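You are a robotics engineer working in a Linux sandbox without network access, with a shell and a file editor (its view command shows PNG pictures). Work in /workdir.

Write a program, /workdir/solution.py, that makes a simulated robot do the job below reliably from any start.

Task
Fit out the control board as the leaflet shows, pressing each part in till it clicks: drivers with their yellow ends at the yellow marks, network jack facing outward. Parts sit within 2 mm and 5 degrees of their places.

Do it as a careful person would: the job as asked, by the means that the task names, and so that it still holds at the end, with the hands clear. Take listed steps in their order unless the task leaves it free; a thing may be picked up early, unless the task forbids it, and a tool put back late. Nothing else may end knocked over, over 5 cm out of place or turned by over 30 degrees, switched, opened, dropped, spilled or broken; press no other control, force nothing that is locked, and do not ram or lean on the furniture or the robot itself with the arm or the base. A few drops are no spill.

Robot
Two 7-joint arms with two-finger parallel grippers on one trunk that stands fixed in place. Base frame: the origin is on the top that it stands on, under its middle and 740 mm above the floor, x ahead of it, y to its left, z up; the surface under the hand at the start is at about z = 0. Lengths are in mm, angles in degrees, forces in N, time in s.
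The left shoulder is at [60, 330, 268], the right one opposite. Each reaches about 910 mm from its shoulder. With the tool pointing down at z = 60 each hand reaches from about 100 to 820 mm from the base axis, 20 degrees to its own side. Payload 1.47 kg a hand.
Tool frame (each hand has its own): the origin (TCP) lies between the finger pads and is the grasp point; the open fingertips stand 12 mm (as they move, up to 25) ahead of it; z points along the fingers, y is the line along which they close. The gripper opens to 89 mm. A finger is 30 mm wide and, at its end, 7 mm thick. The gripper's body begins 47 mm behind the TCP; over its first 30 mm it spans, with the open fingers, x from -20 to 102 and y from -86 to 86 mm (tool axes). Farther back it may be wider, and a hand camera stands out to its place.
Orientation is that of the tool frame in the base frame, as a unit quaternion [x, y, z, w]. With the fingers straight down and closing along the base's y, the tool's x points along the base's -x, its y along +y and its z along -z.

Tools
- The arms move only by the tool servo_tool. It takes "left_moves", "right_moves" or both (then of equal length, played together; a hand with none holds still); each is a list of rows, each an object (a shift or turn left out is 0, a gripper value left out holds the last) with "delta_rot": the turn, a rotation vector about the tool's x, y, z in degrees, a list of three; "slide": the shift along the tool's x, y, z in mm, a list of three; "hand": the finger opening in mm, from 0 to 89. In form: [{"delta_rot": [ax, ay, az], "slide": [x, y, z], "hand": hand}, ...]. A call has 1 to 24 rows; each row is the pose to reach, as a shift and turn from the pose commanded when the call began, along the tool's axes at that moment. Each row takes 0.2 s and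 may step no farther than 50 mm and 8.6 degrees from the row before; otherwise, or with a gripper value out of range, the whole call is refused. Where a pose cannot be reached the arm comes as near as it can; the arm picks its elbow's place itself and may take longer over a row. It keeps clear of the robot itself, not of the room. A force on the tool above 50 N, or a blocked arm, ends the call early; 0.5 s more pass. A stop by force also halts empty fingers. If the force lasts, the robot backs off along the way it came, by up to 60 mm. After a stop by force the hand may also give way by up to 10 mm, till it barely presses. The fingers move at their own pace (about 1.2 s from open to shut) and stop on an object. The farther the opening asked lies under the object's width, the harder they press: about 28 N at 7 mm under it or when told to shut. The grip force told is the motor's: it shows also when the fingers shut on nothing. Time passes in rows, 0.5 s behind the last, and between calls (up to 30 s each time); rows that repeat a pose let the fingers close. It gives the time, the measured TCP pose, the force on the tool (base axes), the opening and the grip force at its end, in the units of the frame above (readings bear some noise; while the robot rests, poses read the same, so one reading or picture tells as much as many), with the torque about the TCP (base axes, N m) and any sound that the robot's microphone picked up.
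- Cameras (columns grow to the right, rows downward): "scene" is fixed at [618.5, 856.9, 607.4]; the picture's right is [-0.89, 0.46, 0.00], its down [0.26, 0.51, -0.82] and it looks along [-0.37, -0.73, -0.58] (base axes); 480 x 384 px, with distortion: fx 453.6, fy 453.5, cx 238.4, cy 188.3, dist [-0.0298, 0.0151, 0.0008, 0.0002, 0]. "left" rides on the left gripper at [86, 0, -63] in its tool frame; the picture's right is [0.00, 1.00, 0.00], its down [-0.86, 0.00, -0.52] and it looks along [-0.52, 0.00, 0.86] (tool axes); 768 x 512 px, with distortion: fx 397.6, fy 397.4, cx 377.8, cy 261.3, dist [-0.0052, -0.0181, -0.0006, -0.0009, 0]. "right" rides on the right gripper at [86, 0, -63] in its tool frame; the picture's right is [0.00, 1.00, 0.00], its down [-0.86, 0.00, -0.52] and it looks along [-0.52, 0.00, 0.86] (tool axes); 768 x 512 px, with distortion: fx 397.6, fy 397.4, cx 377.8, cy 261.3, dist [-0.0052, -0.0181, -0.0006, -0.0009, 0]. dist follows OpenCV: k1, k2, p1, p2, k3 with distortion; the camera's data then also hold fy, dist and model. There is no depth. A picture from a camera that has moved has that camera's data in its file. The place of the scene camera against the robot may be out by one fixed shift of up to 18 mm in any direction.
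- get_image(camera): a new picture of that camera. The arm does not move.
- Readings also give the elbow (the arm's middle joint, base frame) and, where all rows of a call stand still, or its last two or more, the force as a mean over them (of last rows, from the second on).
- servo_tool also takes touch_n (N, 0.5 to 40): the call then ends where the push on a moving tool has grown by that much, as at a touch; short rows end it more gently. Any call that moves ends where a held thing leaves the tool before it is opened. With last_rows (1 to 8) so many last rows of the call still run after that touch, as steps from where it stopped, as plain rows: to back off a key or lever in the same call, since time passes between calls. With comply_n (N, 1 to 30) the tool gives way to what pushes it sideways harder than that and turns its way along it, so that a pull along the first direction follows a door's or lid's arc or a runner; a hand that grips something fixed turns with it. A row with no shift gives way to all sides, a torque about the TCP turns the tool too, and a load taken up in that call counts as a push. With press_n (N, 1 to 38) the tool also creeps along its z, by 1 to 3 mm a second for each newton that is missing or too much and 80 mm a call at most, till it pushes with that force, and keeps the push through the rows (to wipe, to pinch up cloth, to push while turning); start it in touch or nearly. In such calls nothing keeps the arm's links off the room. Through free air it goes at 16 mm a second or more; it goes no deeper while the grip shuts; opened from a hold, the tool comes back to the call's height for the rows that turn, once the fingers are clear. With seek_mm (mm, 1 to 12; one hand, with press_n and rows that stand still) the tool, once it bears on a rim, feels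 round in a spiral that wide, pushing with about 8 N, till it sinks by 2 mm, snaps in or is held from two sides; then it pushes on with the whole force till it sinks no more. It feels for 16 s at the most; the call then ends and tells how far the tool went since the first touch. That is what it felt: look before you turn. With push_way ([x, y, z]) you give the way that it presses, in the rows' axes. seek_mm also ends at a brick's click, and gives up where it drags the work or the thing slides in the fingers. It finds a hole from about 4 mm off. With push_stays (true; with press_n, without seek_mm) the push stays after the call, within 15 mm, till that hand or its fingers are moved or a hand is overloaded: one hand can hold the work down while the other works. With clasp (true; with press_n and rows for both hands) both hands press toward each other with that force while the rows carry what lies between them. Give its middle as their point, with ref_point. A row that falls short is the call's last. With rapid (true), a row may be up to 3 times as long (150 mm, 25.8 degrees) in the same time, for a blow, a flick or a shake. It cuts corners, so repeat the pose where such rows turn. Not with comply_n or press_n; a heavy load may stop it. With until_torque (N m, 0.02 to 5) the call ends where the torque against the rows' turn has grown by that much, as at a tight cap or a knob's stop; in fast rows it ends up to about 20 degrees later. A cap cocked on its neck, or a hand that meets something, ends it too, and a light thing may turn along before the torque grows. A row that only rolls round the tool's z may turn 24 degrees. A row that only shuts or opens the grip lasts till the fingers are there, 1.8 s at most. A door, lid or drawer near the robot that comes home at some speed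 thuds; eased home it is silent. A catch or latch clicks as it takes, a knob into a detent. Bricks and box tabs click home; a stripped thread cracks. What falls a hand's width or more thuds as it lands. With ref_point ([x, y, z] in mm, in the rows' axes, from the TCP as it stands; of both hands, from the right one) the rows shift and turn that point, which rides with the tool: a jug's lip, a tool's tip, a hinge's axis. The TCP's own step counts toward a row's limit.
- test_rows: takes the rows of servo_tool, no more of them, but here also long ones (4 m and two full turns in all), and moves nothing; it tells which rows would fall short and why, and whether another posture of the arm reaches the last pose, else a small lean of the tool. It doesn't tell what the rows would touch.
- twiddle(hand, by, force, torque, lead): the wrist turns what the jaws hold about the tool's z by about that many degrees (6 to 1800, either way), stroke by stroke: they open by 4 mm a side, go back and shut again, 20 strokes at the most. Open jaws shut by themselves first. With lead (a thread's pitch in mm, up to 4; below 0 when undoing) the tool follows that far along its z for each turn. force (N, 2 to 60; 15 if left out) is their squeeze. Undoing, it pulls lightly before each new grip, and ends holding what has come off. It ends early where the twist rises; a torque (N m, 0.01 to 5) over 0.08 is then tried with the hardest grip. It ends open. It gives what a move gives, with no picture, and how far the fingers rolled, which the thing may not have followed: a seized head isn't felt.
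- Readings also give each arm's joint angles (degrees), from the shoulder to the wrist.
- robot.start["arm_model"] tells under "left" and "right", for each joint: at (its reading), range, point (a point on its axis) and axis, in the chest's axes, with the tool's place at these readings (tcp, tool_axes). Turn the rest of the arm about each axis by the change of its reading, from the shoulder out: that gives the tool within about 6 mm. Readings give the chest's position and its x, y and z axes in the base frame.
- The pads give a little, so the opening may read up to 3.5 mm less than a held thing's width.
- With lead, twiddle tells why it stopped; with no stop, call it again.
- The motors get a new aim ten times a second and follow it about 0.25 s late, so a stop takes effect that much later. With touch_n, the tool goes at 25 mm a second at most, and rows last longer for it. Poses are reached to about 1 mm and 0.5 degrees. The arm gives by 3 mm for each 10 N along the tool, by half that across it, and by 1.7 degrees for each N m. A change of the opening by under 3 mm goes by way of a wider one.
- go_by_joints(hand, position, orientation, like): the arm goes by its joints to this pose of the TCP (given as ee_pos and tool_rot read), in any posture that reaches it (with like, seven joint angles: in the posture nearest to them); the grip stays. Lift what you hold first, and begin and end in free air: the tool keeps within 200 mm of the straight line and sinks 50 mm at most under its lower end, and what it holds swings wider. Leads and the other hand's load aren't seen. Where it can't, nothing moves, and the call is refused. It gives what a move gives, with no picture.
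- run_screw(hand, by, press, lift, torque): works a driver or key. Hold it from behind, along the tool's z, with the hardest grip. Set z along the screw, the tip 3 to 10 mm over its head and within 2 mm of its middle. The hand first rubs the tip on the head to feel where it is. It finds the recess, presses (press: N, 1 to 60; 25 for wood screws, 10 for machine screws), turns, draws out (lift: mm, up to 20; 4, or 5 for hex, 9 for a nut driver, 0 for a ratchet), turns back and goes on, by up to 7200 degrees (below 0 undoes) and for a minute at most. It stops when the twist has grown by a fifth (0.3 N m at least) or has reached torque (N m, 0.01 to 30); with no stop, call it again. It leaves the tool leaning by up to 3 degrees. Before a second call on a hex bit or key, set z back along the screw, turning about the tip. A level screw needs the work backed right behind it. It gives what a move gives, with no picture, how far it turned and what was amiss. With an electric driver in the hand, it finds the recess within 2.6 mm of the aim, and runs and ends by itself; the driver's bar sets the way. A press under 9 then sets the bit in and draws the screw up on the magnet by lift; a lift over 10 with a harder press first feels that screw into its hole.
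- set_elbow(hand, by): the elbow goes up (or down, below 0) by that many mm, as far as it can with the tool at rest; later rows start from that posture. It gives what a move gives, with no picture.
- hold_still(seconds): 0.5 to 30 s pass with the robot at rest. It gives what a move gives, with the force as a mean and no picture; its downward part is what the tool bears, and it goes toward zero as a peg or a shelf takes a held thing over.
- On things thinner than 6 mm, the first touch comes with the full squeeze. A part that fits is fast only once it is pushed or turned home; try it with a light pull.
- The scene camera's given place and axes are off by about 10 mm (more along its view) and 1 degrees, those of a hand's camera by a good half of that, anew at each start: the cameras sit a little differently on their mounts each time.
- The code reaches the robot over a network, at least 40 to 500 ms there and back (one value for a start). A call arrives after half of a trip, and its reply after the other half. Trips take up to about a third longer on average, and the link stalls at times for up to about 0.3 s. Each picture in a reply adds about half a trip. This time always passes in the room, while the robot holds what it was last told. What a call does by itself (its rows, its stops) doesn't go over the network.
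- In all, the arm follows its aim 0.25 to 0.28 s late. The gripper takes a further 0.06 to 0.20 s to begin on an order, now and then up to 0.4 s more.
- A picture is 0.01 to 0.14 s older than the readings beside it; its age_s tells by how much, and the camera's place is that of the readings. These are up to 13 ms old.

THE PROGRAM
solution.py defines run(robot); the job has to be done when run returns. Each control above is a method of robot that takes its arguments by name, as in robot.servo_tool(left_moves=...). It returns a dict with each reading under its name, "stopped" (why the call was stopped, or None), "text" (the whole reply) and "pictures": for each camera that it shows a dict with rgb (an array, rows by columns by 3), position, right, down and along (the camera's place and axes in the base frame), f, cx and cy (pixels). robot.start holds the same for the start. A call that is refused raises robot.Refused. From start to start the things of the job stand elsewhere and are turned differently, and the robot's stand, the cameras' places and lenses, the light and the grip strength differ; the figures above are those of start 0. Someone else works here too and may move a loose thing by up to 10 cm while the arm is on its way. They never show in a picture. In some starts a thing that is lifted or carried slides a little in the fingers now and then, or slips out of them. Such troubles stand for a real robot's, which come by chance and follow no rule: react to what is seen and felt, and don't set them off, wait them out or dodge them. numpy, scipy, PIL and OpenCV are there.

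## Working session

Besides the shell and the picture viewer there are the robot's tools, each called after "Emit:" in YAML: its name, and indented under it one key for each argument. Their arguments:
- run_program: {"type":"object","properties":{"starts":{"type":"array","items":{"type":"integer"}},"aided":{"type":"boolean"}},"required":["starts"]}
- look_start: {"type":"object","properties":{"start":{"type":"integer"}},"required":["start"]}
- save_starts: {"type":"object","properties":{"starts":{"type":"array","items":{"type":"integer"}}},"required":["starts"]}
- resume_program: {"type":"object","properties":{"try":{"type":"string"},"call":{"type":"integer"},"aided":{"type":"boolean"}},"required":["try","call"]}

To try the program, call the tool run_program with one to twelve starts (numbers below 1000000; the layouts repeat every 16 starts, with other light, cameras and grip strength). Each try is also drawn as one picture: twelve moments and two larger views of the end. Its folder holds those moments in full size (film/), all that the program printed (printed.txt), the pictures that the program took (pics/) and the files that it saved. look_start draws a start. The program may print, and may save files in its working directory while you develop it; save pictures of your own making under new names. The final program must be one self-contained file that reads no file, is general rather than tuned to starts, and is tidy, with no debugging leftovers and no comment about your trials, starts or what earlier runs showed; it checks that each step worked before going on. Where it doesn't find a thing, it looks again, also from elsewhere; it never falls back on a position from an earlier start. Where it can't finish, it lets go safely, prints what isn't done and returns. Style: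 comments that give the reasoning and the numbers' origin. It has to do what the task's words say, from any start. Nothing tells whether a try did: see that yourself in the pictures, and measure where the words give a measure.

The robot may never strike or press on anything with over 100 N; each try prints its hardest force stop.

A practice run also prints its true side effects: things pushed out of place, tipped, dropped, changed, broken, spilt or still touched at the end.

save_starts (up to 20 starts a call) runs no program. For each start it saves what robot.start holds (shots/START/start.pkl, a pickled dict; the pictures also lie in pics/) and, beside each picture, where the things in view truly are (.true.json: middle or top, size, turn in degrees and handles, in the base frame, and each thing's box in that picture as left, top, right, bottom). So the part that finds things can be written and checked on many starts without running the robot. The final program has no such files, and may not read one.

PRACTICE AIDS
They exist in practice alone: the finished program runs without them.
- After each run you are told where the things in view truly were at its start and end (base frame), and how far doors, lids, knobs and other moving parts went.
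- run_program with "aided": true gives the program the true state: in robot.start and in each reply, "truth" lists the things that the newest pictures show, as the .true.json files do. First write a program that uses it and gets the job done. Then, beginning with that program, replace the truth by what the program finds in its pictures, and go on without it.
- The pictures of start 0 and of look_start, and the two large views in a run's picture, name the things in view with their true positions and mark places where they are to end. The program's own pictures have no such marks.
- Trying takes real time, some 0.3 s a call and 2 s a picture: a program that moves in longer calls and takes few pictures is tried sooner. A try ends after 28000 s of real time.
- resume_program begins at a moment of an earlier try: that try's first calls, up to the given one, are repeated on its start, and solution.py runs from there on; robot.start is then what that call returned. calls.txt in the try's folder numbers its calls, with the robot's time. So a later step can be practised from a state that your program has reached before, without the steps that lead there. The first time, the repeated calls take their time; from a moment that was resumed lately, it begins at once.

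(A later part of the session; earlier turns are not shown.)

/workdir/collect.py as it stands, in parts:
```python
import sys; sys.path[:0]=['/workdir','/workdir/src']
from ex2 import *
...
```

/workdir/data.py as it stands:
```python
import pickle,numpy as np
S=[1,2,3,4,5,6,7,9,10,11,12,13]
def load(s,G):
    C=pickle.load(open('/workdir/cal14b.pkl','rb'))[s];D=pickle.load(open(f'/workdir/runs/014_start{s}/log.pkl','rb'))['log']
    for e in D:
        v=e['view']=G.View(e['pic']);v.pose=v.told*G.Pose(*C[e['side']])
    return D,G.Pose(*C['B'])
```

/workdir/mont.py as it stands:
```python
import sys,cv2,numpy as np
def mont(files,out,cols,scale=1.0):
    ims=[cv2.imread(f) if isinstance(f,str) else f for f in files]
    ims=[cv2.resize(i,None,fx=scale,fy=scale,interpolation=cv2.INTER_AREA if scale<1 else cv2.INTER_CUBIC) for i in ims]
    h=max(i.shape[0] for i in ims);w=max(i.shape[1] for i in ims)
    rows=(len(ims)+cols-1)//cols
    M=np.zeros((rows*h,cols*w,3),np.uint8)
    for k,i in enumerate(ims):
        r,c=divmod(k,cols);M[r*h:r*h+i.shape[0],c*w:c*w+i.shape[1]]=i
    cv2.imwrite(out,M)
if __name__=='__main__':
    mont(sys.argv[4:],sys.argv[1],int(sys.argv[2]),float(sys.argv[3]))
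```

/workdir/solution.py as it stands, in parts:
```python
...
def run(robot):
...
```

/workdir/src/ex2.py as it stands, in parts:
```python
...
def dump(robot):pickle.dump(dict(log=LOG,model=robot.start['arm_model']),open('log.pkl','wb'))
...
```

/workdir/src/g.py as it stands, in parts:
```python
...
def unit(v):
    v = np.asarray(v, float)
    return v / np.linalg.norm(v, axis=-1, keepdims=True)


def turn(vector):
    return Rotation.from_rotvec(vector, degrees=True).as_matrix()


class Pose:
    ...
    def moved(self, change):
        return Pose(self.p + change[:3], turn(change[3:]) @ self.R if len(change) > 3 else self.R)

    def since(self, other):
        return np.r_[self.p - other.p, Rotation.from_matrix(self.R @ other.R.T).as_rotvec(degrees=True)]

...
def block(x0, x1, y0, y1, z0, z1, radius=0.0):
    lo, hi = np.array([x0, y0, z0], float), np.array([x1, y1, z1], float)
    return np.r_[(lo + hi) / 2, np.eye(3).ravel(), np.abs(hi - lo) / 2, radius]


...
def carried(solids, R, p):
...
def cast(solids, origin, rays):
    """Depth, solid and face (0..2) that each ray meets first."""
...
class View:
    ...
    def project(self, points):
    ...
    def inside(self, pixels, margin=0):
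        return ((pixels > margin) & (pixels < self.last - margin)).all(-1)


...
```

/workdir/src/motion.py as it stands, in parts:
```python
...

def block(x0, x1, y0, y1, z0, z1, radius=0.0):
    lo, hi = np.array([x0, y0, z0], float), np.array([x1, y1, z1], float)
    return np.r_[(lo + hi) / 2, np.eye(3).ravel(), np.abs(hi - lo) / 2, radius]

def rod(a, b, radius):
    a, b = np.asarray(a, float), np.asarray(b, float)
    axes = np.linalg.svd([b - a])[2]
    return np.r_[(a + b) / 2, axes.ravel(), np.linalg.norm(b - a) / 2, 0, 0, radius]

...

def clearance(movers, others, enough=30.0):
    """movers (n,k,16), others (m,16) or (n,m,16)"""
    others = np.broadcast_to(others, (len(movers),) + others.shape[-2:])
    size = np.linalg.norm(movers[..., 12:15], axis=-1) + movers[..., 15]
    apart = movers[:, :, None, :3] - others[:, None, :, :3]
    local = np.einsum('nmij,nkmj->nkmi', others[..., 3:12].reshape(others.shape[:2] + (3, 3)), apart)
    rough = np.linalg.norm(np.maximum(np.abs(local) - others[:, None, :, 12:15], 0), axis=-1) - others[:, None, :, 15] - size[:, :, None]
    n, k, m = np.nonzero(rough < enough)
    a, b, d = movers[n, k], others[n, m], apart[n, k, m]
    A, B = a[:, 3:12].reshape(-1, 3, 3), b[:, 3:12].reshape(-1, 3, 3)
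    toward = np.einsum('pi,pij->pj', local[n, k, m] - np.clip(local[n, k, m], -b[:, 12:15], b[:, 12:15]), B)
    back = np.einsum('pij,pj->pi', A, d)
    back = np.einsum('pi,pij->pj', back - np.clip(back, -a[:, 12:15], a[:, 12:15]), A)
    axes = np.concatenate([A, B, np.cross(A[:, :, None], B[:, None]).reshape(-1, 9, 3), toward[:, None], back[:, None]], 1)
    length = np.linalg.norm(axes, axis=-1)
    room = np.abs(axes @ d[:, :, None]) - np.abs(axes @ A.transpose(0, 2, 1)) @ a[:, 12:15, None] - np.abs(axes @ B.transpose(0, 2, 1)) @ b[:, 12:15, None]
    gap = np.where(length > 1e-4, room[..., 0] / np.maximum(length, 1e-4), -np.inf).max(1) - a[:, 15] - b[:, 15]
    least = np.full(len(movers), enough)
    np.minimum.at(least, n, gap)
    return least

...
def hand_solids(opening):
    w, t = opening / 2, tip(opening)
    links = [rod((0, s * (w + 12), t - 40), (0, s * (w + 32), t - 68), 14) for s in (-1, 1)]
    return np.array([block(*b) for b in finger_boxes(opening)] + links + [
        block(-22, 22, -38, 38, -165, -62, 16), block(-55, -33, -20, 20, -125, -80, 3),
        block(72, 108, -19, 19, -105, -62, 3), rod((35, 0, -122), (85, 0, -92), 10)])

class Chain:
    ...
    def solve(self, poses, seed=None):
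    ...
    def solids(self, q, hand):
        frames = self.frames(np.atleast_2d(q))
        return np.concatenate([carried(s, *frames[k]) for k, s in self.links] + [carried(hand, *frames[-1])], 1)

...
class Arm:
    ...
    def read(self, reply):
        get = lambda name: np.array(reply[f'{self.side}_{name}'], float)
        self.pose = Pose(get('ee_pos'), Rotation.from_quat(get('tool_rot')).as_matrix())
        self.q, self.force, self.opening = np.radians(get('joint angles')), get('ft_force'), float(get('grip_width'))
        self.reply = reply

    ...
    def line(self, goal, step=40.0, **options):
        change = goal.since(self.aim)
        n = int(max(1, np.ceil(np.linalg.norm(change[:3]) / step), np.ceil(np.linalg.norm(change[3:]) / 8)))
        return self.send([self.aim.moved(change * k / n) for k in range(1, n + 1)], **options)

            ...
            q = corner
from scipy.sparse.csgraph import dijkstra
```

View /workdir/v/a.png

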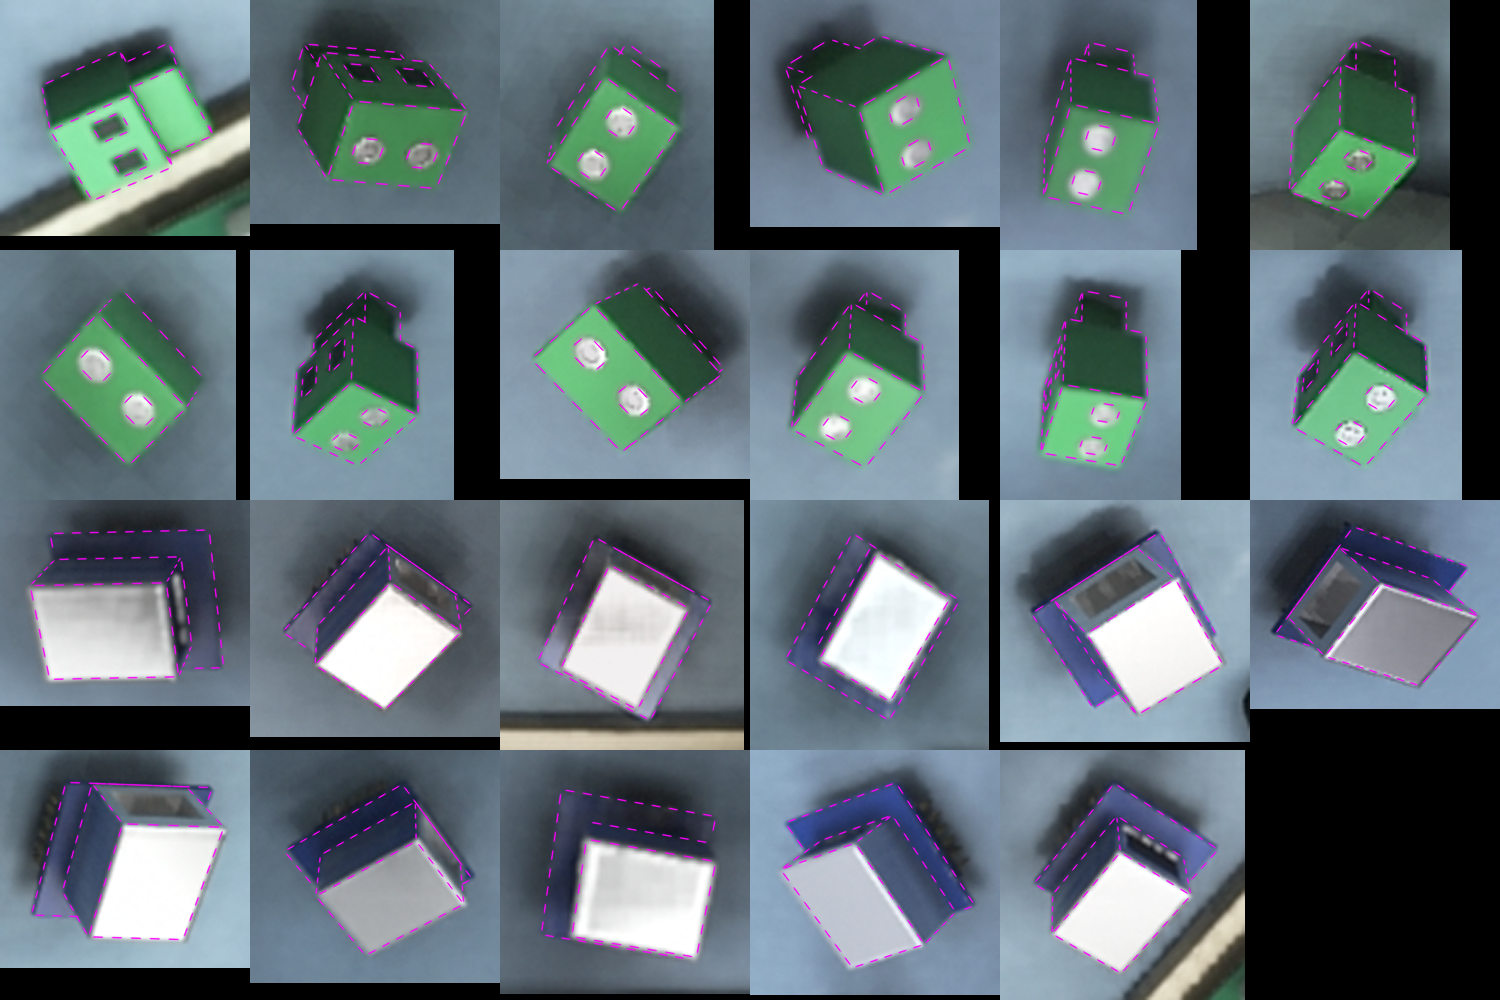

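```bash
cd /workdir && cat > src/models.py <<'E'
from g import *
from scipy.spatial import ConvexHull

MATERIALS = (UNKNOWN, TABLE, PCB, PLATE, BLACK, RACK, SHINY, MIRROR, PAPER, SMOKE, YELLOW, GREEN, NAVY, BLUE, SKY, RED) = range(16)


def box(material, x, y, width, length, z0, z1, sharp=True):
    return material, sharp, block(x - width / 2, x + width / 2, y - length / 2, y + length / 2, z0, z1)


class Shape:
    def __init__(self, boxes, step):
        self.material, self.sharp, self.solids = (np.array(column) for column in zip(*boxes))
        self.step = step
        self.lo, self.hi = self.solids[:, :3] - self.solids[:, 12:15], self.solids[:, :3] + self.solids[:, 12:15]
        self.corners = np.concatenate([np.where(pick, self.hi, self.lo) for pick in product((0, 1), repeat=3)])
        self.bulk = block(*np.c_[self.lo.min(0), self.hi.max(0)].ravel())
        self.middle, self.radius = self.bulk[:3], np.linalg.norm(self.bulk[12:15])

    def spaced(self, lo, hi, step):
        n = max(1, round((hi - lo) / step))
        return lo + (np.arange(n) + 0.5) * (hi - lo) / n, (hi - lo) / n

    def buried(self, points):
        return ((points[:, None] > self.lo) & (points[:, None] < self.hi)).all(2).any(1)

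    @cached_property
    def edges(self):
        """Pieces of edges: their middles and half their run."""
        middles, halves = [], []
        for lo, hi in zip(self.lo[self.sharp], self.hi[self.sharp]):
            for axis in np.flatnonzero(hi - lo > 2):
                places, length = self.spaced(lo[axis], hi[axis], self.step)
                for place, pick in product(places, product((0, 1), repeat=2)):
                    middles.append(np.where(np.insert(pick, axis, 0), hi, lo))
                    middles[-1][axis] = place
                    halves.append(np.eye(3)[axis] * length / 2)
        _, first = np.unique(np.round(np.array(middles) * 2.1), axis=0, return_index=True)
        return np.array(middles)[first], np.array(halves)[first]

    @cached_property
    def skin(self):
        """Patches of the surface: middles, normals as long as the area, materials."""
        patches = []
        for lo, hi, material in zip(self.lo, self.hi, self.material):
            for axis, side in product(range(3), (-1, 1)):
                (first, a), (second, b) = (self.spaced(lo[k], hi[k], 0.7 * self.step) for k in np.delete(range(3), axis))
                level = (hi if side > 0 else lo)[axis] + 0.02 * side
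                patches += [(*np.insert(place, axis, level), *np.eye(3)[axis] * side * a * b, material) for place in product(first, second) if a * b > 0.5]
        patches = np.array(patches)
        patches = patches[~self.buried(patches[:, :3])]
        return patches[:, :3], patches[:, 3:6], patches[:, 6].astype(int)


def driver(colour):
    return Shape([box(SHINY, 0, 0, 15.3, 20.4, 8.5, 10), box(YELLOW, 0, -7.85, 13.9, 4.3, 10, 14), box(colour, 0, 2.65, 14, 14.1, 10, 11.5, False)]
                 + [box(colour, x, 2.65, 1.2, 14.1, 10, 21.7) for x in np.linspace(-6.4, 6.4, 5)]
                 + [box(BLACK, x, 0, 2.5, 20.4, 6, 8.5, False) for x in (-6.35, 6.35)]
                 + [box(UNKNOWN, x, 0, 0.7, 18.4, 0, 6, False) for x in (-6.35, 6.35)], 3.5)


def fuse(colour):
    return Shape([box(colour, 0, 0, 4, 18.4, 6.7, 17), box(colour, 0, 0, 4.7, 19, 17, 19)]
                 + [box(SHINY, 0, y, 0.8, 5.2, 0, 6.7) for y in (-4.65, 4.65)], 2.6)


NETWORK = Shape([box(NAVY, 0, 0, 24, 26, 8.5, 10), box(MIRROR, 0, -2.5, 15.7, 20.9, 10, 23.1, False), box(SHINY, 0, -2.5, 15.7, 20.9, 23.1, 23.4)]
                + [box(BLACK, x, 0, 2.5, 15.3, 6, 8.5, False) for x in (-10, 10)]
                + [box(UNKNOWN, x, 0, 0.7, 13.4, 0, 6, False) for x in (-10, 10)], 3.5)
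TERMINAL = Shape([box(GREEN, 0, 0, 15.8, 12.7, 7.8, 21.6), box(GREEN, 0, -0.2, 14.4, 7, 0, 7.8)]
                 + [box(BLACK, x, -6, 4, 0.8, 10.6, 15.4) for x in (-3.8, 3.8)]
                 + [box(SHINY, x, 1, 3.8, 3.8, 21, 21.9) for x in (-3.8, 3.8)], 3)
COVER = Shape([box(SMOKE, 0, 0, 35.6, 27.5, 0, 25.7)], 4.5)
RACK_SHAPE = Shape([box(RACK, 0, 0, 91.6, 95.6, 0, 12.8)], 12)
BOARD = Shape([box(PCB, 0, 0, 175.6, 103.7, -1.6, 0), box(PLATE, 0, 0, 204, 116, -15.6, -8.4),
               box(BLACK, -58, -27.9, 30.7, 22.8, 0, 9.1), box(BLACK, -8, -25.9, 25.5, 18, 0, 8.4), box(BLACK, 65, 0, 14.2, 14.2, 0, 0.45)]
              + [box(GREEN, u, -34, 19.8, 11.9, 0, 8.9) for u in (34, 64)]
              + [box(SHINY, u, v, 8, 8, 0, 10.5, False) for u in (62, 74) for v in (20, 33)]
              + [box(SHINY, u * 82, v * 46, 6, 6, 0, 2.5, False) for u in (-1, 1) for v in (-1, 1)]
              + [box(SHINY, u * 96, v * 51, 7, 7, -8.4, -6, False) for u in (-1, 1) for v in (-1, 1)]
              + [part for u in (-57, -27, 3, 33) for part in (box(BLACK, u, 23.9, 17.9, 24, 0, 8.3), box(YELLOW, u, 9.6, 18.1, 4.1, 0, 0.1), box(SHINY, u, 46.15, 12.5, 4.8, 0, 6.6))], 6)
E
cat > avg2.py <<'E'
import geo as G
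from geo import *
from data import *
from mont import mont
k=6;ims=[]
for z in(1.5,-7):
  us=np.arange(70,108,1/k);vs=np.arange(64,34,-1/k);acc=0;n=0
  for s in S:
    D,B=load(s,G)
    for e in D:
        v=e['view']
        if e['tag']!='board':continue
        X=B(np.stack(np.broadcast_arrays(us[None],vs[:,None],z),-1));uv=v.project(X).astype(np.float32)
        im=cv2.remap(v.rgb[:,:,::-1].copy(),uv[...,0],uv[...,1],cv2.INTER_CUBIC).astype(np.float32);acc=acc+im;n+=1
  ims.append(cv2.resize((acc/n).astype(np.uint8),None,fx=1.6667,fy=1.6667))
# leaflets, rectified in their own plane
for s in S:
    D,B=load(s,G);t=[t for e in D for t in e['truth'] if 'leaflet' in t['name']][0]
    L=Pose([*t['centre'][:2],0],turn([0,0,t['yaw']]))*Pose([0,-96.5,0],turn([54,0,0]))
    xs=np.arange(-230,230,1.2);ys=np.arange(345,-15,-1.2)
    X=L(np.stack(np.broadcast_arrays(xs[None],ys[:,None],0),-1))
    P=pickle.load(open(f'shots/{s}/start.pkl','rb'))['pictures']['scene'];v=View(P)
    uv=v.project(X).astype(np.float32);ims.append(cv2.remap(v.rgb[:,:,::-1].copy(),uv[...,0],uv[...,1],cv2.INTER_CUBIC))
mont(ims,'v/a.png',4)
E
python3 avg2.py
```

```text
(no output)
```

View /workdir/v/a.png

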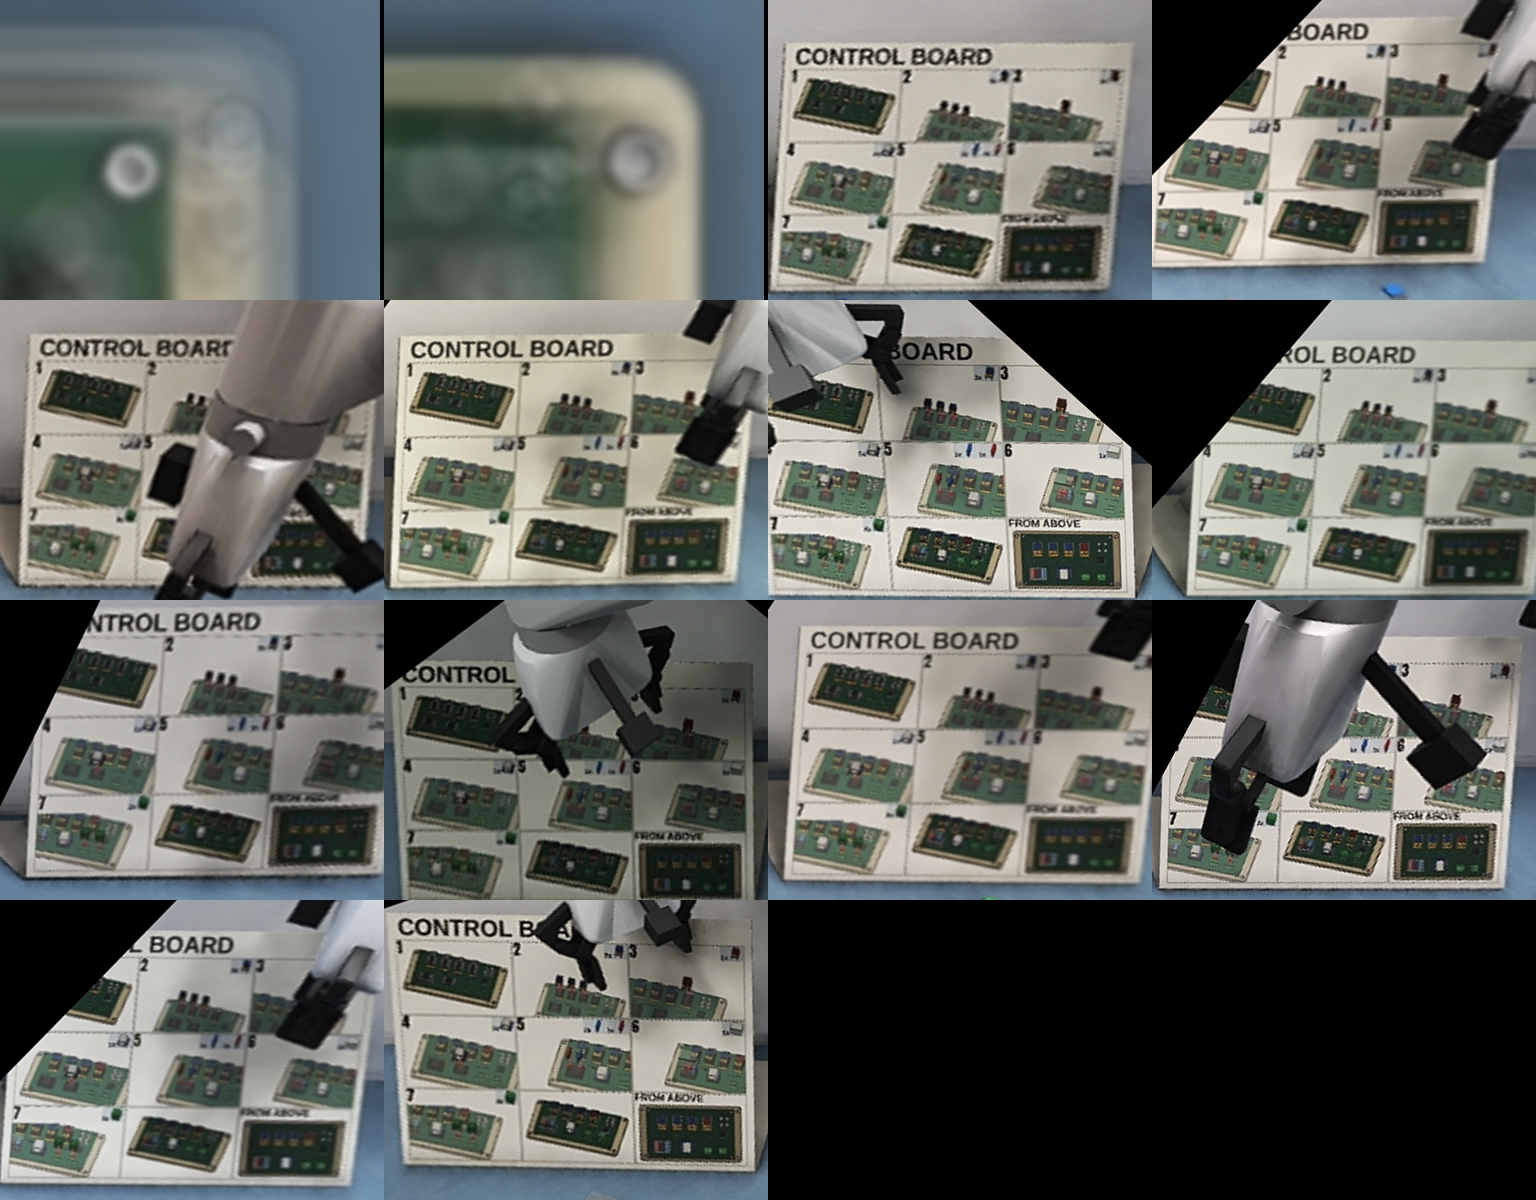

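```bash
cd /workdir && sed -i 's/u \* 82, v \* 46, 6, 6/u * 83, v * 47, 6, 6/; s/u \* 96, v \* 51, 7, 7/u * 95, v * 48, 7, 7/' src/models.py && cat > src/edges.py <<'E'
from models import *

NOTHING = np.zeros((0, 16))


def visible_edges(view, shape, pose, others):
    middles, halves = shape.edges
    points = pose(middles)
    pixels = view.project(points)
    along = view.project(pose(middles + halves)) - pixels
    length = np.linalg.norm(along, axis=1)
    which = np.flatnonzero(view.inside(pixels, 6) & (length > 0.7))
    if not len(which):
        return which
    solids = np.vstack([carried(shape.solids, pose.R, pose.p), others])
    material = np.r_[shape.material, np.full(len(others) + 1, -1)]
    sight, aside = points[which] - view.pose.p, 0.8 * along[which, ::-1] * [1, -1] / length[which, None]
    rays = np.vstack([unit(sight), view.rays(pixels[which] + aside), view.rays(pixels[which] - aside)])
    depth, solid, face = (a.reshape(3, -1) for a in cast(solids, view.pose.p, rays))
    depth = np.minimum(depth - np.linalg.norm(sight, axis=1), 100)
    differ = (material[solid[1]] != material[solid[2]]) | (face[1] != face[2]) | (np.abs(depth[1] - depth[2]) > 2.5)
    return which[differ & (depth[0] > -0.3) & (depth.min(0) > -6)]


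def nearest_edges(view, points, ends, reach):
    pixels = view.project(points)
    along = view.project(ends) - pixels
    across = unit(along[:, ::-1] * [1, -1])
    steps = np.arange(-reach - 1, reach + 1.01, 0.5)
    grid = pixels[:, None, None] + steps[:, None, None] * across[:, None, None] + np.linspace(-0.7, 0.7, 5)[:, None] * along[:, None, None]
    profile = cv2.remap(view.tones, grid.reshape(len(points), -1, 2).astype(np.float32), None, cv2.INTER_CUBIC, borderMode=cv2.BORDER_REPLICATE)
    profile = profile.reshape(len(points), len(steps), 5, 3).mean(2)
    slope = np.linalg.norm(profile[:, 2:] - profile[:, :-2], axis=2)
    before, peak, after = slope[:, :-2], slope[:, 1:-1], slope[:, 2:]
    offset = steps[2:-2] + 0.25 * (before - after) / np.minimum(before - 2 * peak + after, -1e-6)
    merit = np.sqrt(peak) * np.exp(-0.5 * (steps[2:-2] / (0.6 * reach)) ** 2) * ((peak >= before) & (peak >= after) & (peak > 2.5))
    best = np.arange(len(points)), merit.argmax(1)
    found = merit[best] > 0
    shift = np.stack([((view.project(points + 0.01 * e) - pixels) * across).sum(1) / 0.01 for e in np.eye(3)], 1)
    return shift, np.where(found, offset[best], 0), np.where(found, peak[best], 0)


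def fit_edges(shape, pose, looks, slack, reaches=(4, 3, 2, 1.5)):
    prior = np.diag(1 / np.square(slack)) if np.ndim(slack) == 1 else slack
    start, (middles, halves) = pose, shape.edges
    for reach in reaches:
        rows = []
        for view, others in looks:
            seen = visible_edges(view, shape, pose, others)
            if len(seen):
                points = pose(middles[seen])
                shift, offset, strength = nearest_edges(view, points, pose(middles[seen] + halves[seen]), reach)
                rows.append(np.c_[shift, np.radians(np.cross(points - pose.p, shift)), offset, strength])
        if not rows:
            return start, 0.0, np.zeros((6, 6))
        rows = np.vstack(rows)
        J, offset, strength, step = rows[:, :6], rows[:, 6], rows[:, 7], np.zeros(6)
        for scale in np.geomspace(reach, reach / 4, 6):
            weight = np.minimum(strength / 20, 1) / (1 + ((offset - J @ step) / scale) ** 2) ** 2 / (scale + 0.3) ** 2
            information = J.T @ (J * weight[:, None])
            step = np.linalg.solve(information + prior, J.T @ (weight * offset) - prior @ pose.since(start))
        pose = pose.moved(step)
    return pose, np.mean((np.abs(offset - J @ step) < 0.7) & (strength > 4)), information


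View.tones = property(lambda v: v.__dict__.setdefault('_t', v.rgb.astype(np.float32)) if '_t' not in v.__dict__ else v._t)
E
cat > dbg.py <<'E'
import sys;sys.path[:0]=['/workdir/src','/workdir']
from edges import *
from mont import mont
np.set_printoptions(precision=2,suppress=True,linewidth=190,legacy='1.25')
def draw(view, bodies, k=3, box=None, gamma=0.7, text='',others=NOTHING,pad=12):
    pts = []
    for i, (s, p) in enumerate(bodies):
        idx = visible_edges(view, s, p, np.vstack([others]+[carried(a.solids,b.R,b.p) for a,b in bodies[:i] + bodies[i + 1:]]))
        X, H = p(s.edges[0][idx]), s.edges[1][idx] @ p.R.T
        pts.append(np.stack([view.project(X - H * .5), view.project(X + H * .5)], 1))
    pts = np.concatenate(pts) if pts else np.zeros((0, 2, 2))
    if box is None:
        if not len(pts):box=(0,0,768,512)
        else:box=(*np.maximum(pts.reshape(-1, 2).min(0) - pad, 0).astype(int),*(pts.reshape(-1, 2).max(0) + pad).astype(int))
    a, b = np.array(box[:2]), np.array(box[2:])
    im = view.rgb[a[1]:b[1], a[0]:b[0], ::-1]
    if k > 20: k = k / max(im.shape)
    im = cv2.resize((255 * (im / 255.) ** gamma).astype(np.uint8), None, fx=k, fy=k, interpolation=cv2.INTER_CUBIC)
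    for q in pts:
        q = (((q - a + .5) * k - .5) * 16).astype(int); cv2.line(im, tuple(q[0]), tuple(q[1]), (255, 0, 255), 1, cv2.LINE_AA, 4)
    cv2.putText(im,text,(2,11),0,.38,(0,255,255))
    return im
E
cat > lab.py <<'E'
from dbg import *
import edges as G
from data import *
SH={'blue motor driver':driver(BLUE),'red motor driver':driver(RED),'blue fuse':fuse(SKY),'red fuse':fuse(RED),'network module':NETWORK,'terminal block':TERMINAL,'fuse cover':COVER,'fuse rack':RACK_SHAPE}
OUT={}
SHEET=Shape([box(PAPER,0,0,420,.4,0,297)],20)
for s in S:
    D,B=load(s,G);seen=[];OUT[s]=[]
    for e in D:
        for t in e['truth']:
            c=np.array(t['centre']);n=t['name']
            if any(np.linalg.norm(c-d)<10 for d in seen):continue
            seen.append(c)
            ids=[i for i,f in enumerate(D) if any(u['name']==n and np.linalg.norm(u['centre']-c)<2 for u in f['truth'])]
            if 'leaflet' in n:
                L=Pose([*c[:2],0],turn([0,0,t['yaw']]));p0=L*Pose([0,-96.5,0],turn([-27,0,0]))
                p,q,_=fit_edges(SHEET,p0,[(D[i]['view'],NOTHING) for i in ids],[5,5,5,2,2,2],(10,8,6,4,3,2));print(s,L.inv()*p,round(q,2));OUT[s].append((n,L.p,L.R,ids,q));continue
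            if n not in SH:continue
            sh=SH[n];vs=sorted([D[i]['view'] for i in ids],key=lambda v:np.linalg.norm(v.pose.p-c));vs=[v for v in vs if v.inside(uv:=v.project(c),30) and uv[1]<310][:3]
            if not vs:continue
            Y=turn([0,0,t['yaw']])
            if n.endswith('fuse') and t['tilt']>10:H=[Pose(c,Y@turn([0,0,a])@turn(np.array(r)*t['tilt']))*Pose(-sh.middle) for a in(0,90,180,270) for r in([0,1,0],[1,0,0])]
            elif t['tilt']>10:H=[Pose(c,Y@turn([0,0,a])@turn(r))*Pose(-sh.middle) for a in(0,90,180,270) for r in ([[-90,0,0]] if c[2]<7.5 else [[0,90,0],[0,-90,0]])]
            else:H=[Pose([*c[:2],t['foot_top_z'][0]],Y)]
            oth=carried(BOARD.solids,B.R,B.p);sl=[1,1,.05,.05,.05,2] if len(H)==1 else [2,2,2,3,3,3]
            F=[fit_edges(sh,h,[(v,oth) for v in vs],sl,(4,3,2,1.5))[:2] for h in H];p,q=max(F,key=lambda f:f[1]);OUT[s].append((n,p.p,p.R,ids,q))
            if q<.5 or np.abs(p(sh.middle)-c).max()>1.5:print('  low',s,n,q,p(sh.middle)-c,len(vs))
pickle.dump(OUT,open('lab.pkl','wb'))
E
time python3 lab.py
```

```text
1 [ -0.  -96.4   5.7] [ -0.2  -0.1 -29.7] 0.73
2 [ -0.5 -96.2   5.9] [ -0.1  -0.  -30. ] 0.81
3 [ -0.2 -95.6   4.9] [  0.1  -0.1 -28.7] 0.67
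  low 4 terminal block 0.42727272727272725 [ 0.18 -0.22  0.35] 3
4 [  0.1 -96.    5. ] [  0.2   0.1 -29.2] 0.69
5 [ -0.4 -96.6   5.3] [ -0.5   0.  -28.8] 0.79
6 [  0.2 -95.3   5.1] [  0.3  -0.1 -29.7] 0.73
7 [ -0.2 -96.3   5.5] [ -0.   -0.  -29.8] 0.79
9 [  0.6 -96.    5.5] [ -0.    0.  -29.4] 0.83
10 [ -0.4 -96.2   5. ] [ -0.5  -0.1 -29.5] 0.7
11 [ -0.2 -96.    5.2] [  0.3   0.  -30. ] 0.8
12 [ -0.5 -96.5   5.5] [ -0.4  -0.  -29.4] 0.81
13 [ -0.8 -95.8   5.2] [ -0.5   0.  -29.4] 0.81
real	0m5.644s
user	0m5.641s
sys	0m0.176s
```

```bash
cd /workdir && cp src/motion.py old_motion.py && python3 - <<'E'
s=open('src/motion.py').read()
a=s.index('def block(');b=s.index('def clearance(')
s=s[:a]+s[b:]
s=s.replace('from geo import *','from g import *\nfrom scipy.sparse.csgraph import dijkstra',1)
s=s.rstrip();s=s[:s.rindex('from scipy.sparse')]
open('src/motion.py','w').write(s)
E
cat > col.py <<'E'
from dbg import *
import edges as G
from motion import *
from data import *
SH={'blue motor driver':driver(BLUE),'red motor driver':driver(RED),'blue fuse':fuse(SKY),'red fuse':fuse(RED),'network module':NETWORK,'terminal block':TERMINAL,'fuse cover':COVER,'fuse rack':RACK_SHAPE}
TRUNK=np.array([block(-15,15,-15,15,-30,8,36),block(-45,42,-32,32,38,88),block(-105,70,-28,28,86,105),rod((-15,0,102),(-150,0,780),25)])
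SHEET=Pose([0,-96,5.4],turn([-30,0,0]))
def robot_solids(s,e):
    M=pickle.load(open(f'shots/{s}/start.pkl','rb'))['arm_model'];out=[TRUNK]
    r=e['prev'] if e['prev']['time']>=e['other']['time'] else e['other']
    for side in('left','right'):
        c=Chain(M[side],np.array([0,0,268.]));out+=[c.column,c.solids(np.radians(r[side+'_joint angles']),hand_solids(r[side+'_grip_width']))[0]]
    return np.vstack(out)
if __name__=='__main__':
  L=pickle.load(open('lab.pkl','rb'));rows=[];ims=[]
  yy,xx=np.mgrid[1:512:2,1:768:2];px=np.c_[xx.ravel(),yy.ravel()]
  for s in S:
    D,B=load(s,G)
    for i,e in enumerate(D):
        v=e['view'];sol=[carried(BOARD.solids,B.R,B.p),carried([block(-900,900,-330,330,-50,0)],B.R,B.p*[1,1,0])];mat=[BOARD.material,[TABLE]]
        for n,p,R,ids,q in L[s]:
            if 'leaflet' in n:P=Pose(p,R)*SHEET;sol+=[carried([block(-210,210,0,3,0,297)],P.R,P.p),carried([block(-215,215,-99,99,0,7)],R,p)];mat+=[[PAPER,UNKNOWN]]
            elif i in ids:sol+=[carried(SH[n].solids,R,p)];mat+=[SH[n].material]
        r=robot_solids(s,e);r[:,15]+=3;sol+=[r];mat+=[[UNKNOWN]*len(r)]
        sol=np.vstack(sol);mat=np.r_[np.concatenate(mat),UNKNOWN];rays=v.rays(px);d,w,f=cast(sol,v.pose.p,rays);m=mat[w].reshape(yy.shape).astype(np.uint8)
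        rgb=cv2.GaussianBlur(v.tones,(0,0),.7)[1::2,1::2];lg=np.log(rgb+5);ch=np.stack([lg[...,0]-lg[...,1],lg[...,2]-lg[...,1],np.log(rgb.max(2)+5)],-1)
        core=(cv2.erode(m,np.ones((2,2)))==cv2.dilate(m,np.ones((2,2))))
        t=np.median(ch[m==TABLE],0);ch=ch-t
        for k in range(1,16):
            x=ch[(m==k)&core]
            if len(x):x=x[np.random.permutation(len(x))[:300]];rows.append(np.c_[x,np.full(len(x),k),np.full(len(x),s)])
        if i in(0,8):print(s,i,t)
        if s in(4,11) and i in(0,1,14):ims.append(cv2.addWeighted(v.rgb[1::2,1::2,::-1].copy(),.75,cv2.applyColorMap(m*16,cv2.COLORMAP_HSV),.25,0))
  np.save('col.npy',np.vstack(rows));mont(ims,'v/b.png',3,1.35)
E
time python3 col.py; cat > colplot.py <<'E'
import numpy as np,cv2
from mont import mont
X=np.load('col.npy');N='UNKNOWN TABLE PCB PLATE BLACK RACK SHINY MIRROR PAPER SMOKE YELLOW GREEN NAVY BLUE SKY RED'.split();ims=[]
for k in range(1,16):
    x=X[X[:,3]==k];print(N[k],len(x),np.round(np.percentile(x[:,:3],[5,25,50,75,95],axis=0).T,2).tolist())
    im=[]
    for a,b,r in((0,1,[[-1.2,2.2],[-1.7,1.7]]),(2,1 if N[k] not in('RED','GREEN','PCB') else 0,[[-2.2,1.2],[-1.2,2.2]])):
        H=np.histogram2d(x[:,a],x[:,b],170,r)[0].T[::-1];H=np.log1p(H);H=(255*H/H.max()).astype(np.uint8);H=cv2.cvtColor(H,cv2.COLOR_GRAY2BGR)
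        cv2.line(H,(int(-r[0][0]*50),0),(int(-r[0][0]*50),170),(0,0,160));cv2.line(H,(0,int(r[1][1]*50)),(170,int(r[1][1]*50)),(0,0,160));im.append(H)
    im=np.hstack(im);cv2.putText(im,N[k],(2,12),0,.4,(0,255,255));ims.append(im)
mont(ims,'v/a.png',4,1.15)
E
python3 colplot.py
```

```text
1 0 [-0.22  0.14  5.16]
1 8 [-0.2   0.14  5.12]
2 0 [-0.21  0.11  5.13]
2 8 [-0.21  0.1   5.16]
3 0 [-0.17  0.1   5.29]
3 8 [-0.16  0.09  5.22]
4 0 [-0.17  0.09  5.01]
4 8 [-0.16  0.08  5.04]
5 0 [-0.23  0.11  5.28]
5 8 [-0.22  0.12  5.18]
6 0 [-0.22  0.13  5.16]
6 8 [-0.22  0.13  5.04]
7 0 [-0.21  0.17  5.02]
7 8 [-0.2   0.18  5.05]
9 0 [-0.21  0.08  5.27]
9 8 [-0.2   0.07  5.2 ]
10 0 [-0.19  0.13  5.18]
10 8 [-0.18  0.12  5.25]
11 0 [-0.22  0.15  5.17]
11 8 [-0.2   0.15  5.03]
12 0 [-0.24  0.16  5.1 ]
12 8 [-0.24  0.17  5.07]
13 0 [-0.19  0.12  5.31]
13 8 [-0.18  0.12  5.26]
TABLE 107700 [[-0.03, -0.01, 0.0, 0.01, 0.03], [-0.02, -0.01, 0.0, 0.01, 0.03], [-0.52, -0.17, 0.0, 0.08, 0.21]]
PCB 87826 [[-0.84, -0.63, -0.42, -0.15, 0.14], [-0.6, -0.54, -0.47, -0.36, -0.19], [-1.26, -0.85, -0.62, -0.41, 0.19]]
PLATE 91749 [[0.14, 0.22, 0.24, 0.26, 0.29], [-0.38, -0.34, -0.28, -0.24, -0.19], [-1.4, -0.29, 0.16, 0.32, 0.47]]
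BLACK 77764 [[-0.14, 0.12, 0.19, 0.21, 0.24], [-0.38, -0.19, -0.14, -0.12, -0.09], [-2.46, -2.0, -1.53, -1.21, -0.81]]
RACK 53834 [[0.09, 0.18, 0.2, 0.21, 0.22], [-0.12, -0.11, -0.1, -0.09, -0.03], [-2.0, -0.78, -0.56, -0.43, -0.25]]
SHINY 74629 [[-0.36, 0.12, 0.19, 0.21, 0.24], [-0.44, -0.23, -0.17, -0.14, -0.1], [-1.48, -0.65, -0.13, 0.2, 0.49]]
MIRROR 12609 [[-0.08, -0.03, 0.02, 0.11, 0.2], [-0.13, -0.01, 0.12, 0.21, 0.35], [-1.66, -0.94, -0.64, -0.44, -0.19]]
PAPER 52541 [[-0.19, 0.13, 0.22, 0.23, 0.3], [-0.4, -0.32, -0.2, -0.19, -0.15], [-1.41, -0.69, -0.08, 0.17, 0.35]]
SMOKE 40130 [[0.03, 0.07, 0.1, 0.12, 0.14], [-0.1, -0.09, -0.07, -0.04, -0.01], [-0.73, -0.54, -0.15, -0.06, 0.06]]
YELLOW 26578 [[0.26, 0.34, 0.39, 0.45, 0.53], [-1.46, -1.2, -1.02, -0.81, -0.41], [-0.54, -0.08, 0.18, 0.32, 0.51]]
GREEN 59134 [[-0.94, -0.68, -0.58, -0.47, -0.17], [-0.93, -0.77, -0.67, -0.57, -0.32], [-1.8, -1.18, -0.66, -0.04, 0.23]]
NAVY 13971 [[-0.21, -0.13, -0.02, 0.08, 0.16], [0.05, 0.22, 0.44, 0.61, 0.71], [-1.49, -0.89, -0.58, -0.33, 0.12]]
BLUE 39825 [[-0.54, -0.33, -0.23, -0.11, 0.08], [0.19, 0.44, 0.56, 0.66, 0.84], [-1.18, -0.77, -0.5, -0.23, 0.09]]
SKY 20249 [[-0.81, -0.69, -0.56, -0.31, 0.05], [-0.01, 0.22, 0.34, 0.45, 0.52], [-1.2, -0.05, 0.2, 0.32, 0.44]]
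RED 34558 [[0.6, 1.0, 1.25, 1.49, 1.72], [-0.35, -0.22, -0.18, -0.13, -0.05], [-1.31, -0.8, -0.33, 0.09, 0.38]]
real	0m20.661s
user	0m40.443s
sys	0m0.493s
```

View /workdir/v/a.png

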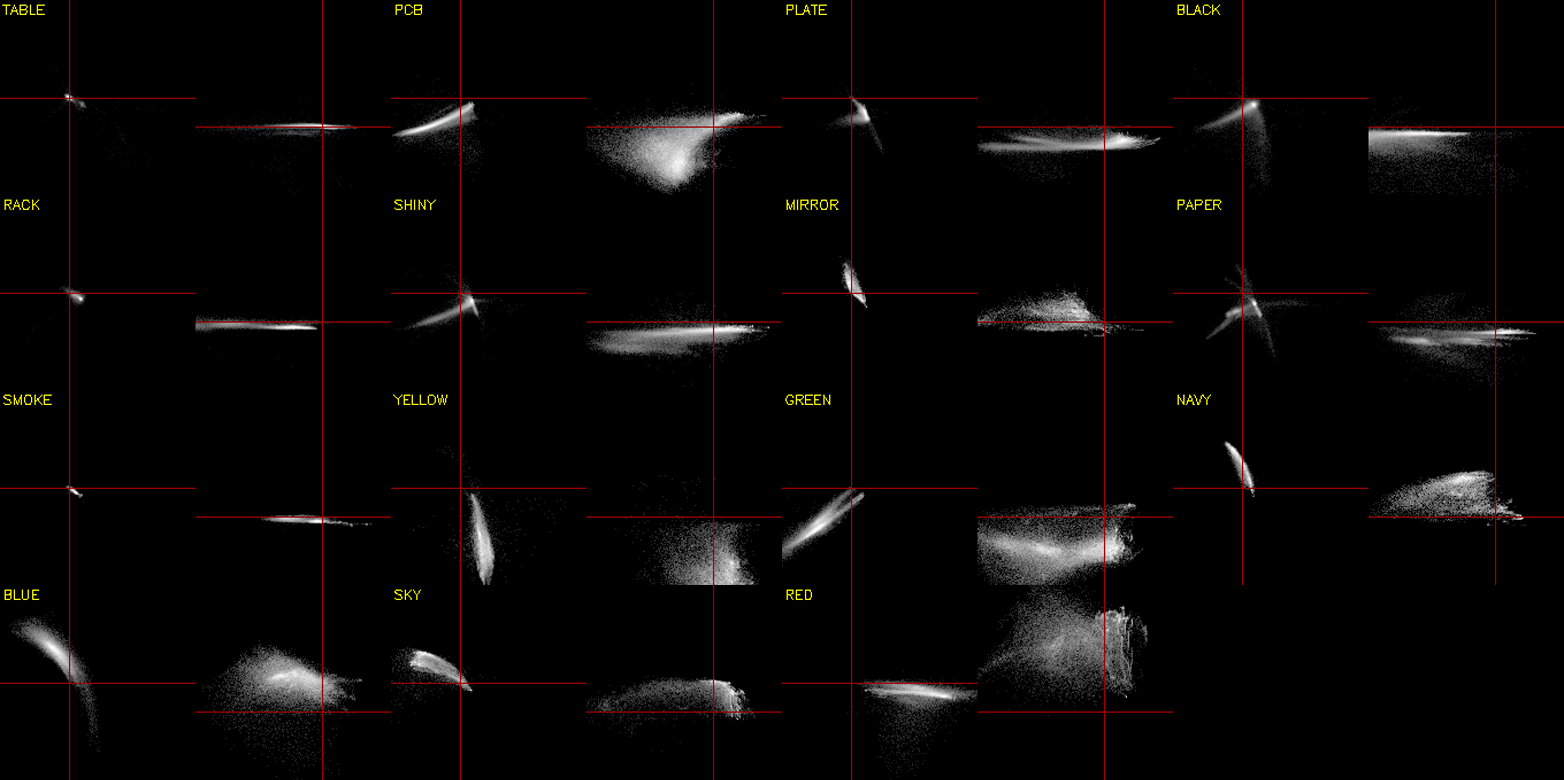

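View /workdir/v/b.png

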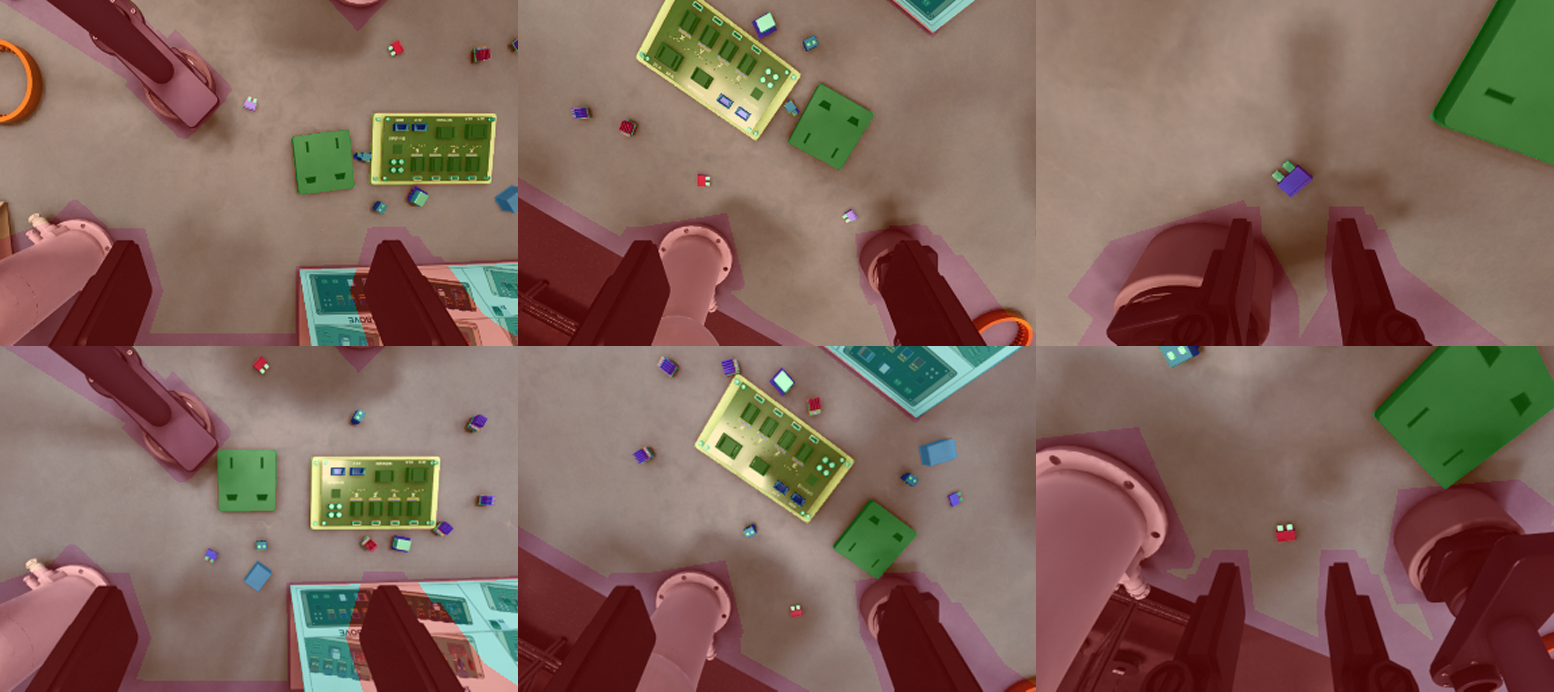

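```bash
cd /workdir && cat > col2.py <<'E'
import numpy as np
X=np.load('col.npy');N='UNKNOWN TABLE PCB PLATE BLACK RACK SHINY MIRROR PAPER SMOKE YELLOW GREEN NAVY BLUE SKY RED'.split()
np.set_printoptions(precision=3,suppress=True)
def ch(x):
    c=np.exp(np.c_[x[:,0],0*x[:,0],x[:,1]]);c/=c.sum(1,keepdims=True);return np.c_[c[:,0]-c[:,1],c[:,2]-c[:,1]]
n=np.median(ch(X[X[:,3]==5]),0);print('neutral',n,[np.median(ch(X[(X[:,3]==5)&(X[:,4]==s)]),0) for s in np.unique(X[:,4])])
for k in range(1,16):
    x=X[X[:,3]==k];c=ch(x);m=np.median(c,0)
    far=c[np.linalg.norm(c-n,axis=1)>np.median(np.linalg.norm(c-n,axis=1))];d=np.median(far,0)-n;d/=np.linalg.norm(d)
    t=(c-n)@d;r=(c-n)@[-d[1],d[0]]
    print(N[k].ljust(7),'ends',n+d*np.percentile(t,4),n+d*np.percentile(t,25),n+d*np.percentile(t,92),'cross',np.percentile(np.abs(r),[68,90]),'lum',np.percentile(x[:,2],[8,50,92]))
E
python3 col2.py
```

```text
neutral [ 0.07 -0.03] [array([ 0.072, -0.03 ]), array([ 0.07 , -0.029]), array([ 0.068, -0.03 ]), array([ 0.072, -0.032]), array([ 0.061, -0.025]), array([ 0.07 , -0.029]), array([ 0.073, -0.032]), array([ 0.068, -0.03 ]), array([ 0.071, -0.031]), array([ 0.072, -0.031]), array([ 0.071, -0.031]), array([ 0.07 , -0.031])]
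TABLE   ends [ 0.012 -0.004] [ 0.004 -0.001] [-0.008  0.004] cross [0.004 0.007] lum [-0.434  0.002  0.171]
PCB     ends [ 0.047 -0.043] [-0.062 -0.105] [-0.269 -0.223] cross [0.01 0.02] lum [-1.146 -0.622  0.058]
PLATE   ends [ 0.079 -0.049] [ 0.087 -0.069] [ 0.102 -0.103] cross [0.008 0.022] lum [-1.196  0.161  0.432]
BLACK   ends [ 0.074 -0.026] [ 0.068 -0.032] [-0.002 -0.11 ] cross [0.014 0.037] lum [-2.388 -1.525 -0.919]
RACK    ends [ 0.078 -0.034] [ 0.074 -0.032] [ 0.038 -0.015] cross [0.004 0.007] lum [-1.756 -0.555 -0.282]
SHINY   ends [ 0.07  -0.031] [ 0.065 -0.037] [-0.019 -0.161] cross [0.019 0.061] lum [-1.318 -0.131  0.436]
MIRROR  ends [ 0.076 -0.038] [0.043 0.004] [-0.031  0.099] cross [0.017 0.028] lum [-1.356 -0.638 -0.275]
PAPER   ends [ 0.066 -0.042] [ 0.064 -0.05 ] [ 0.035 -0.14 ] cross [0.044 0.088] lum [-1.324 -0.078  0.303]
SMOKE   ends [ 0.053 -0.024] [ 0.045 -0.021] [ 0.011 -0.01 ] cross [0.006 0.008] lum [-0.688 -0.148  0.011]
YELLOW  ends [ 0.11  -0.101] [ 0.16  -0.189] [ 0.203 -0.265] cross [0.03  0.047] lum [-0.416  0.175  0.453]
GREEN   ends [-0.028 -0.104] [-0.167 -0.208] [-0.311 -0.316] cross [0.013 0.028] lum [-1.679 -0.656  0.19 ]
NAVY    ends [0.054 0.01 ] [0.027 0.077] [-0.045  0.258] cross [0.007 0.014] lum [-1.358 -0.579 -0.009]
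BLUE    ends [0.026 0.054] [-0.029  0.161] [-0.107  0.309] cross [0.016 0.031] lum [-1.068 -0.503  0.019]
SKY     ends [0.031 0.005] [-0.078  0.105] [-0.172  0.191] cross [0.033 0.053] lum [-0.913  0.195  0.422]
RED     ends [ 0.207 -0.03 ] [ 0.376 -0.03 ] [ 0.606 -0.029] cross [0.01  0.023] lum [-1.175 -0.329  0.329]
```

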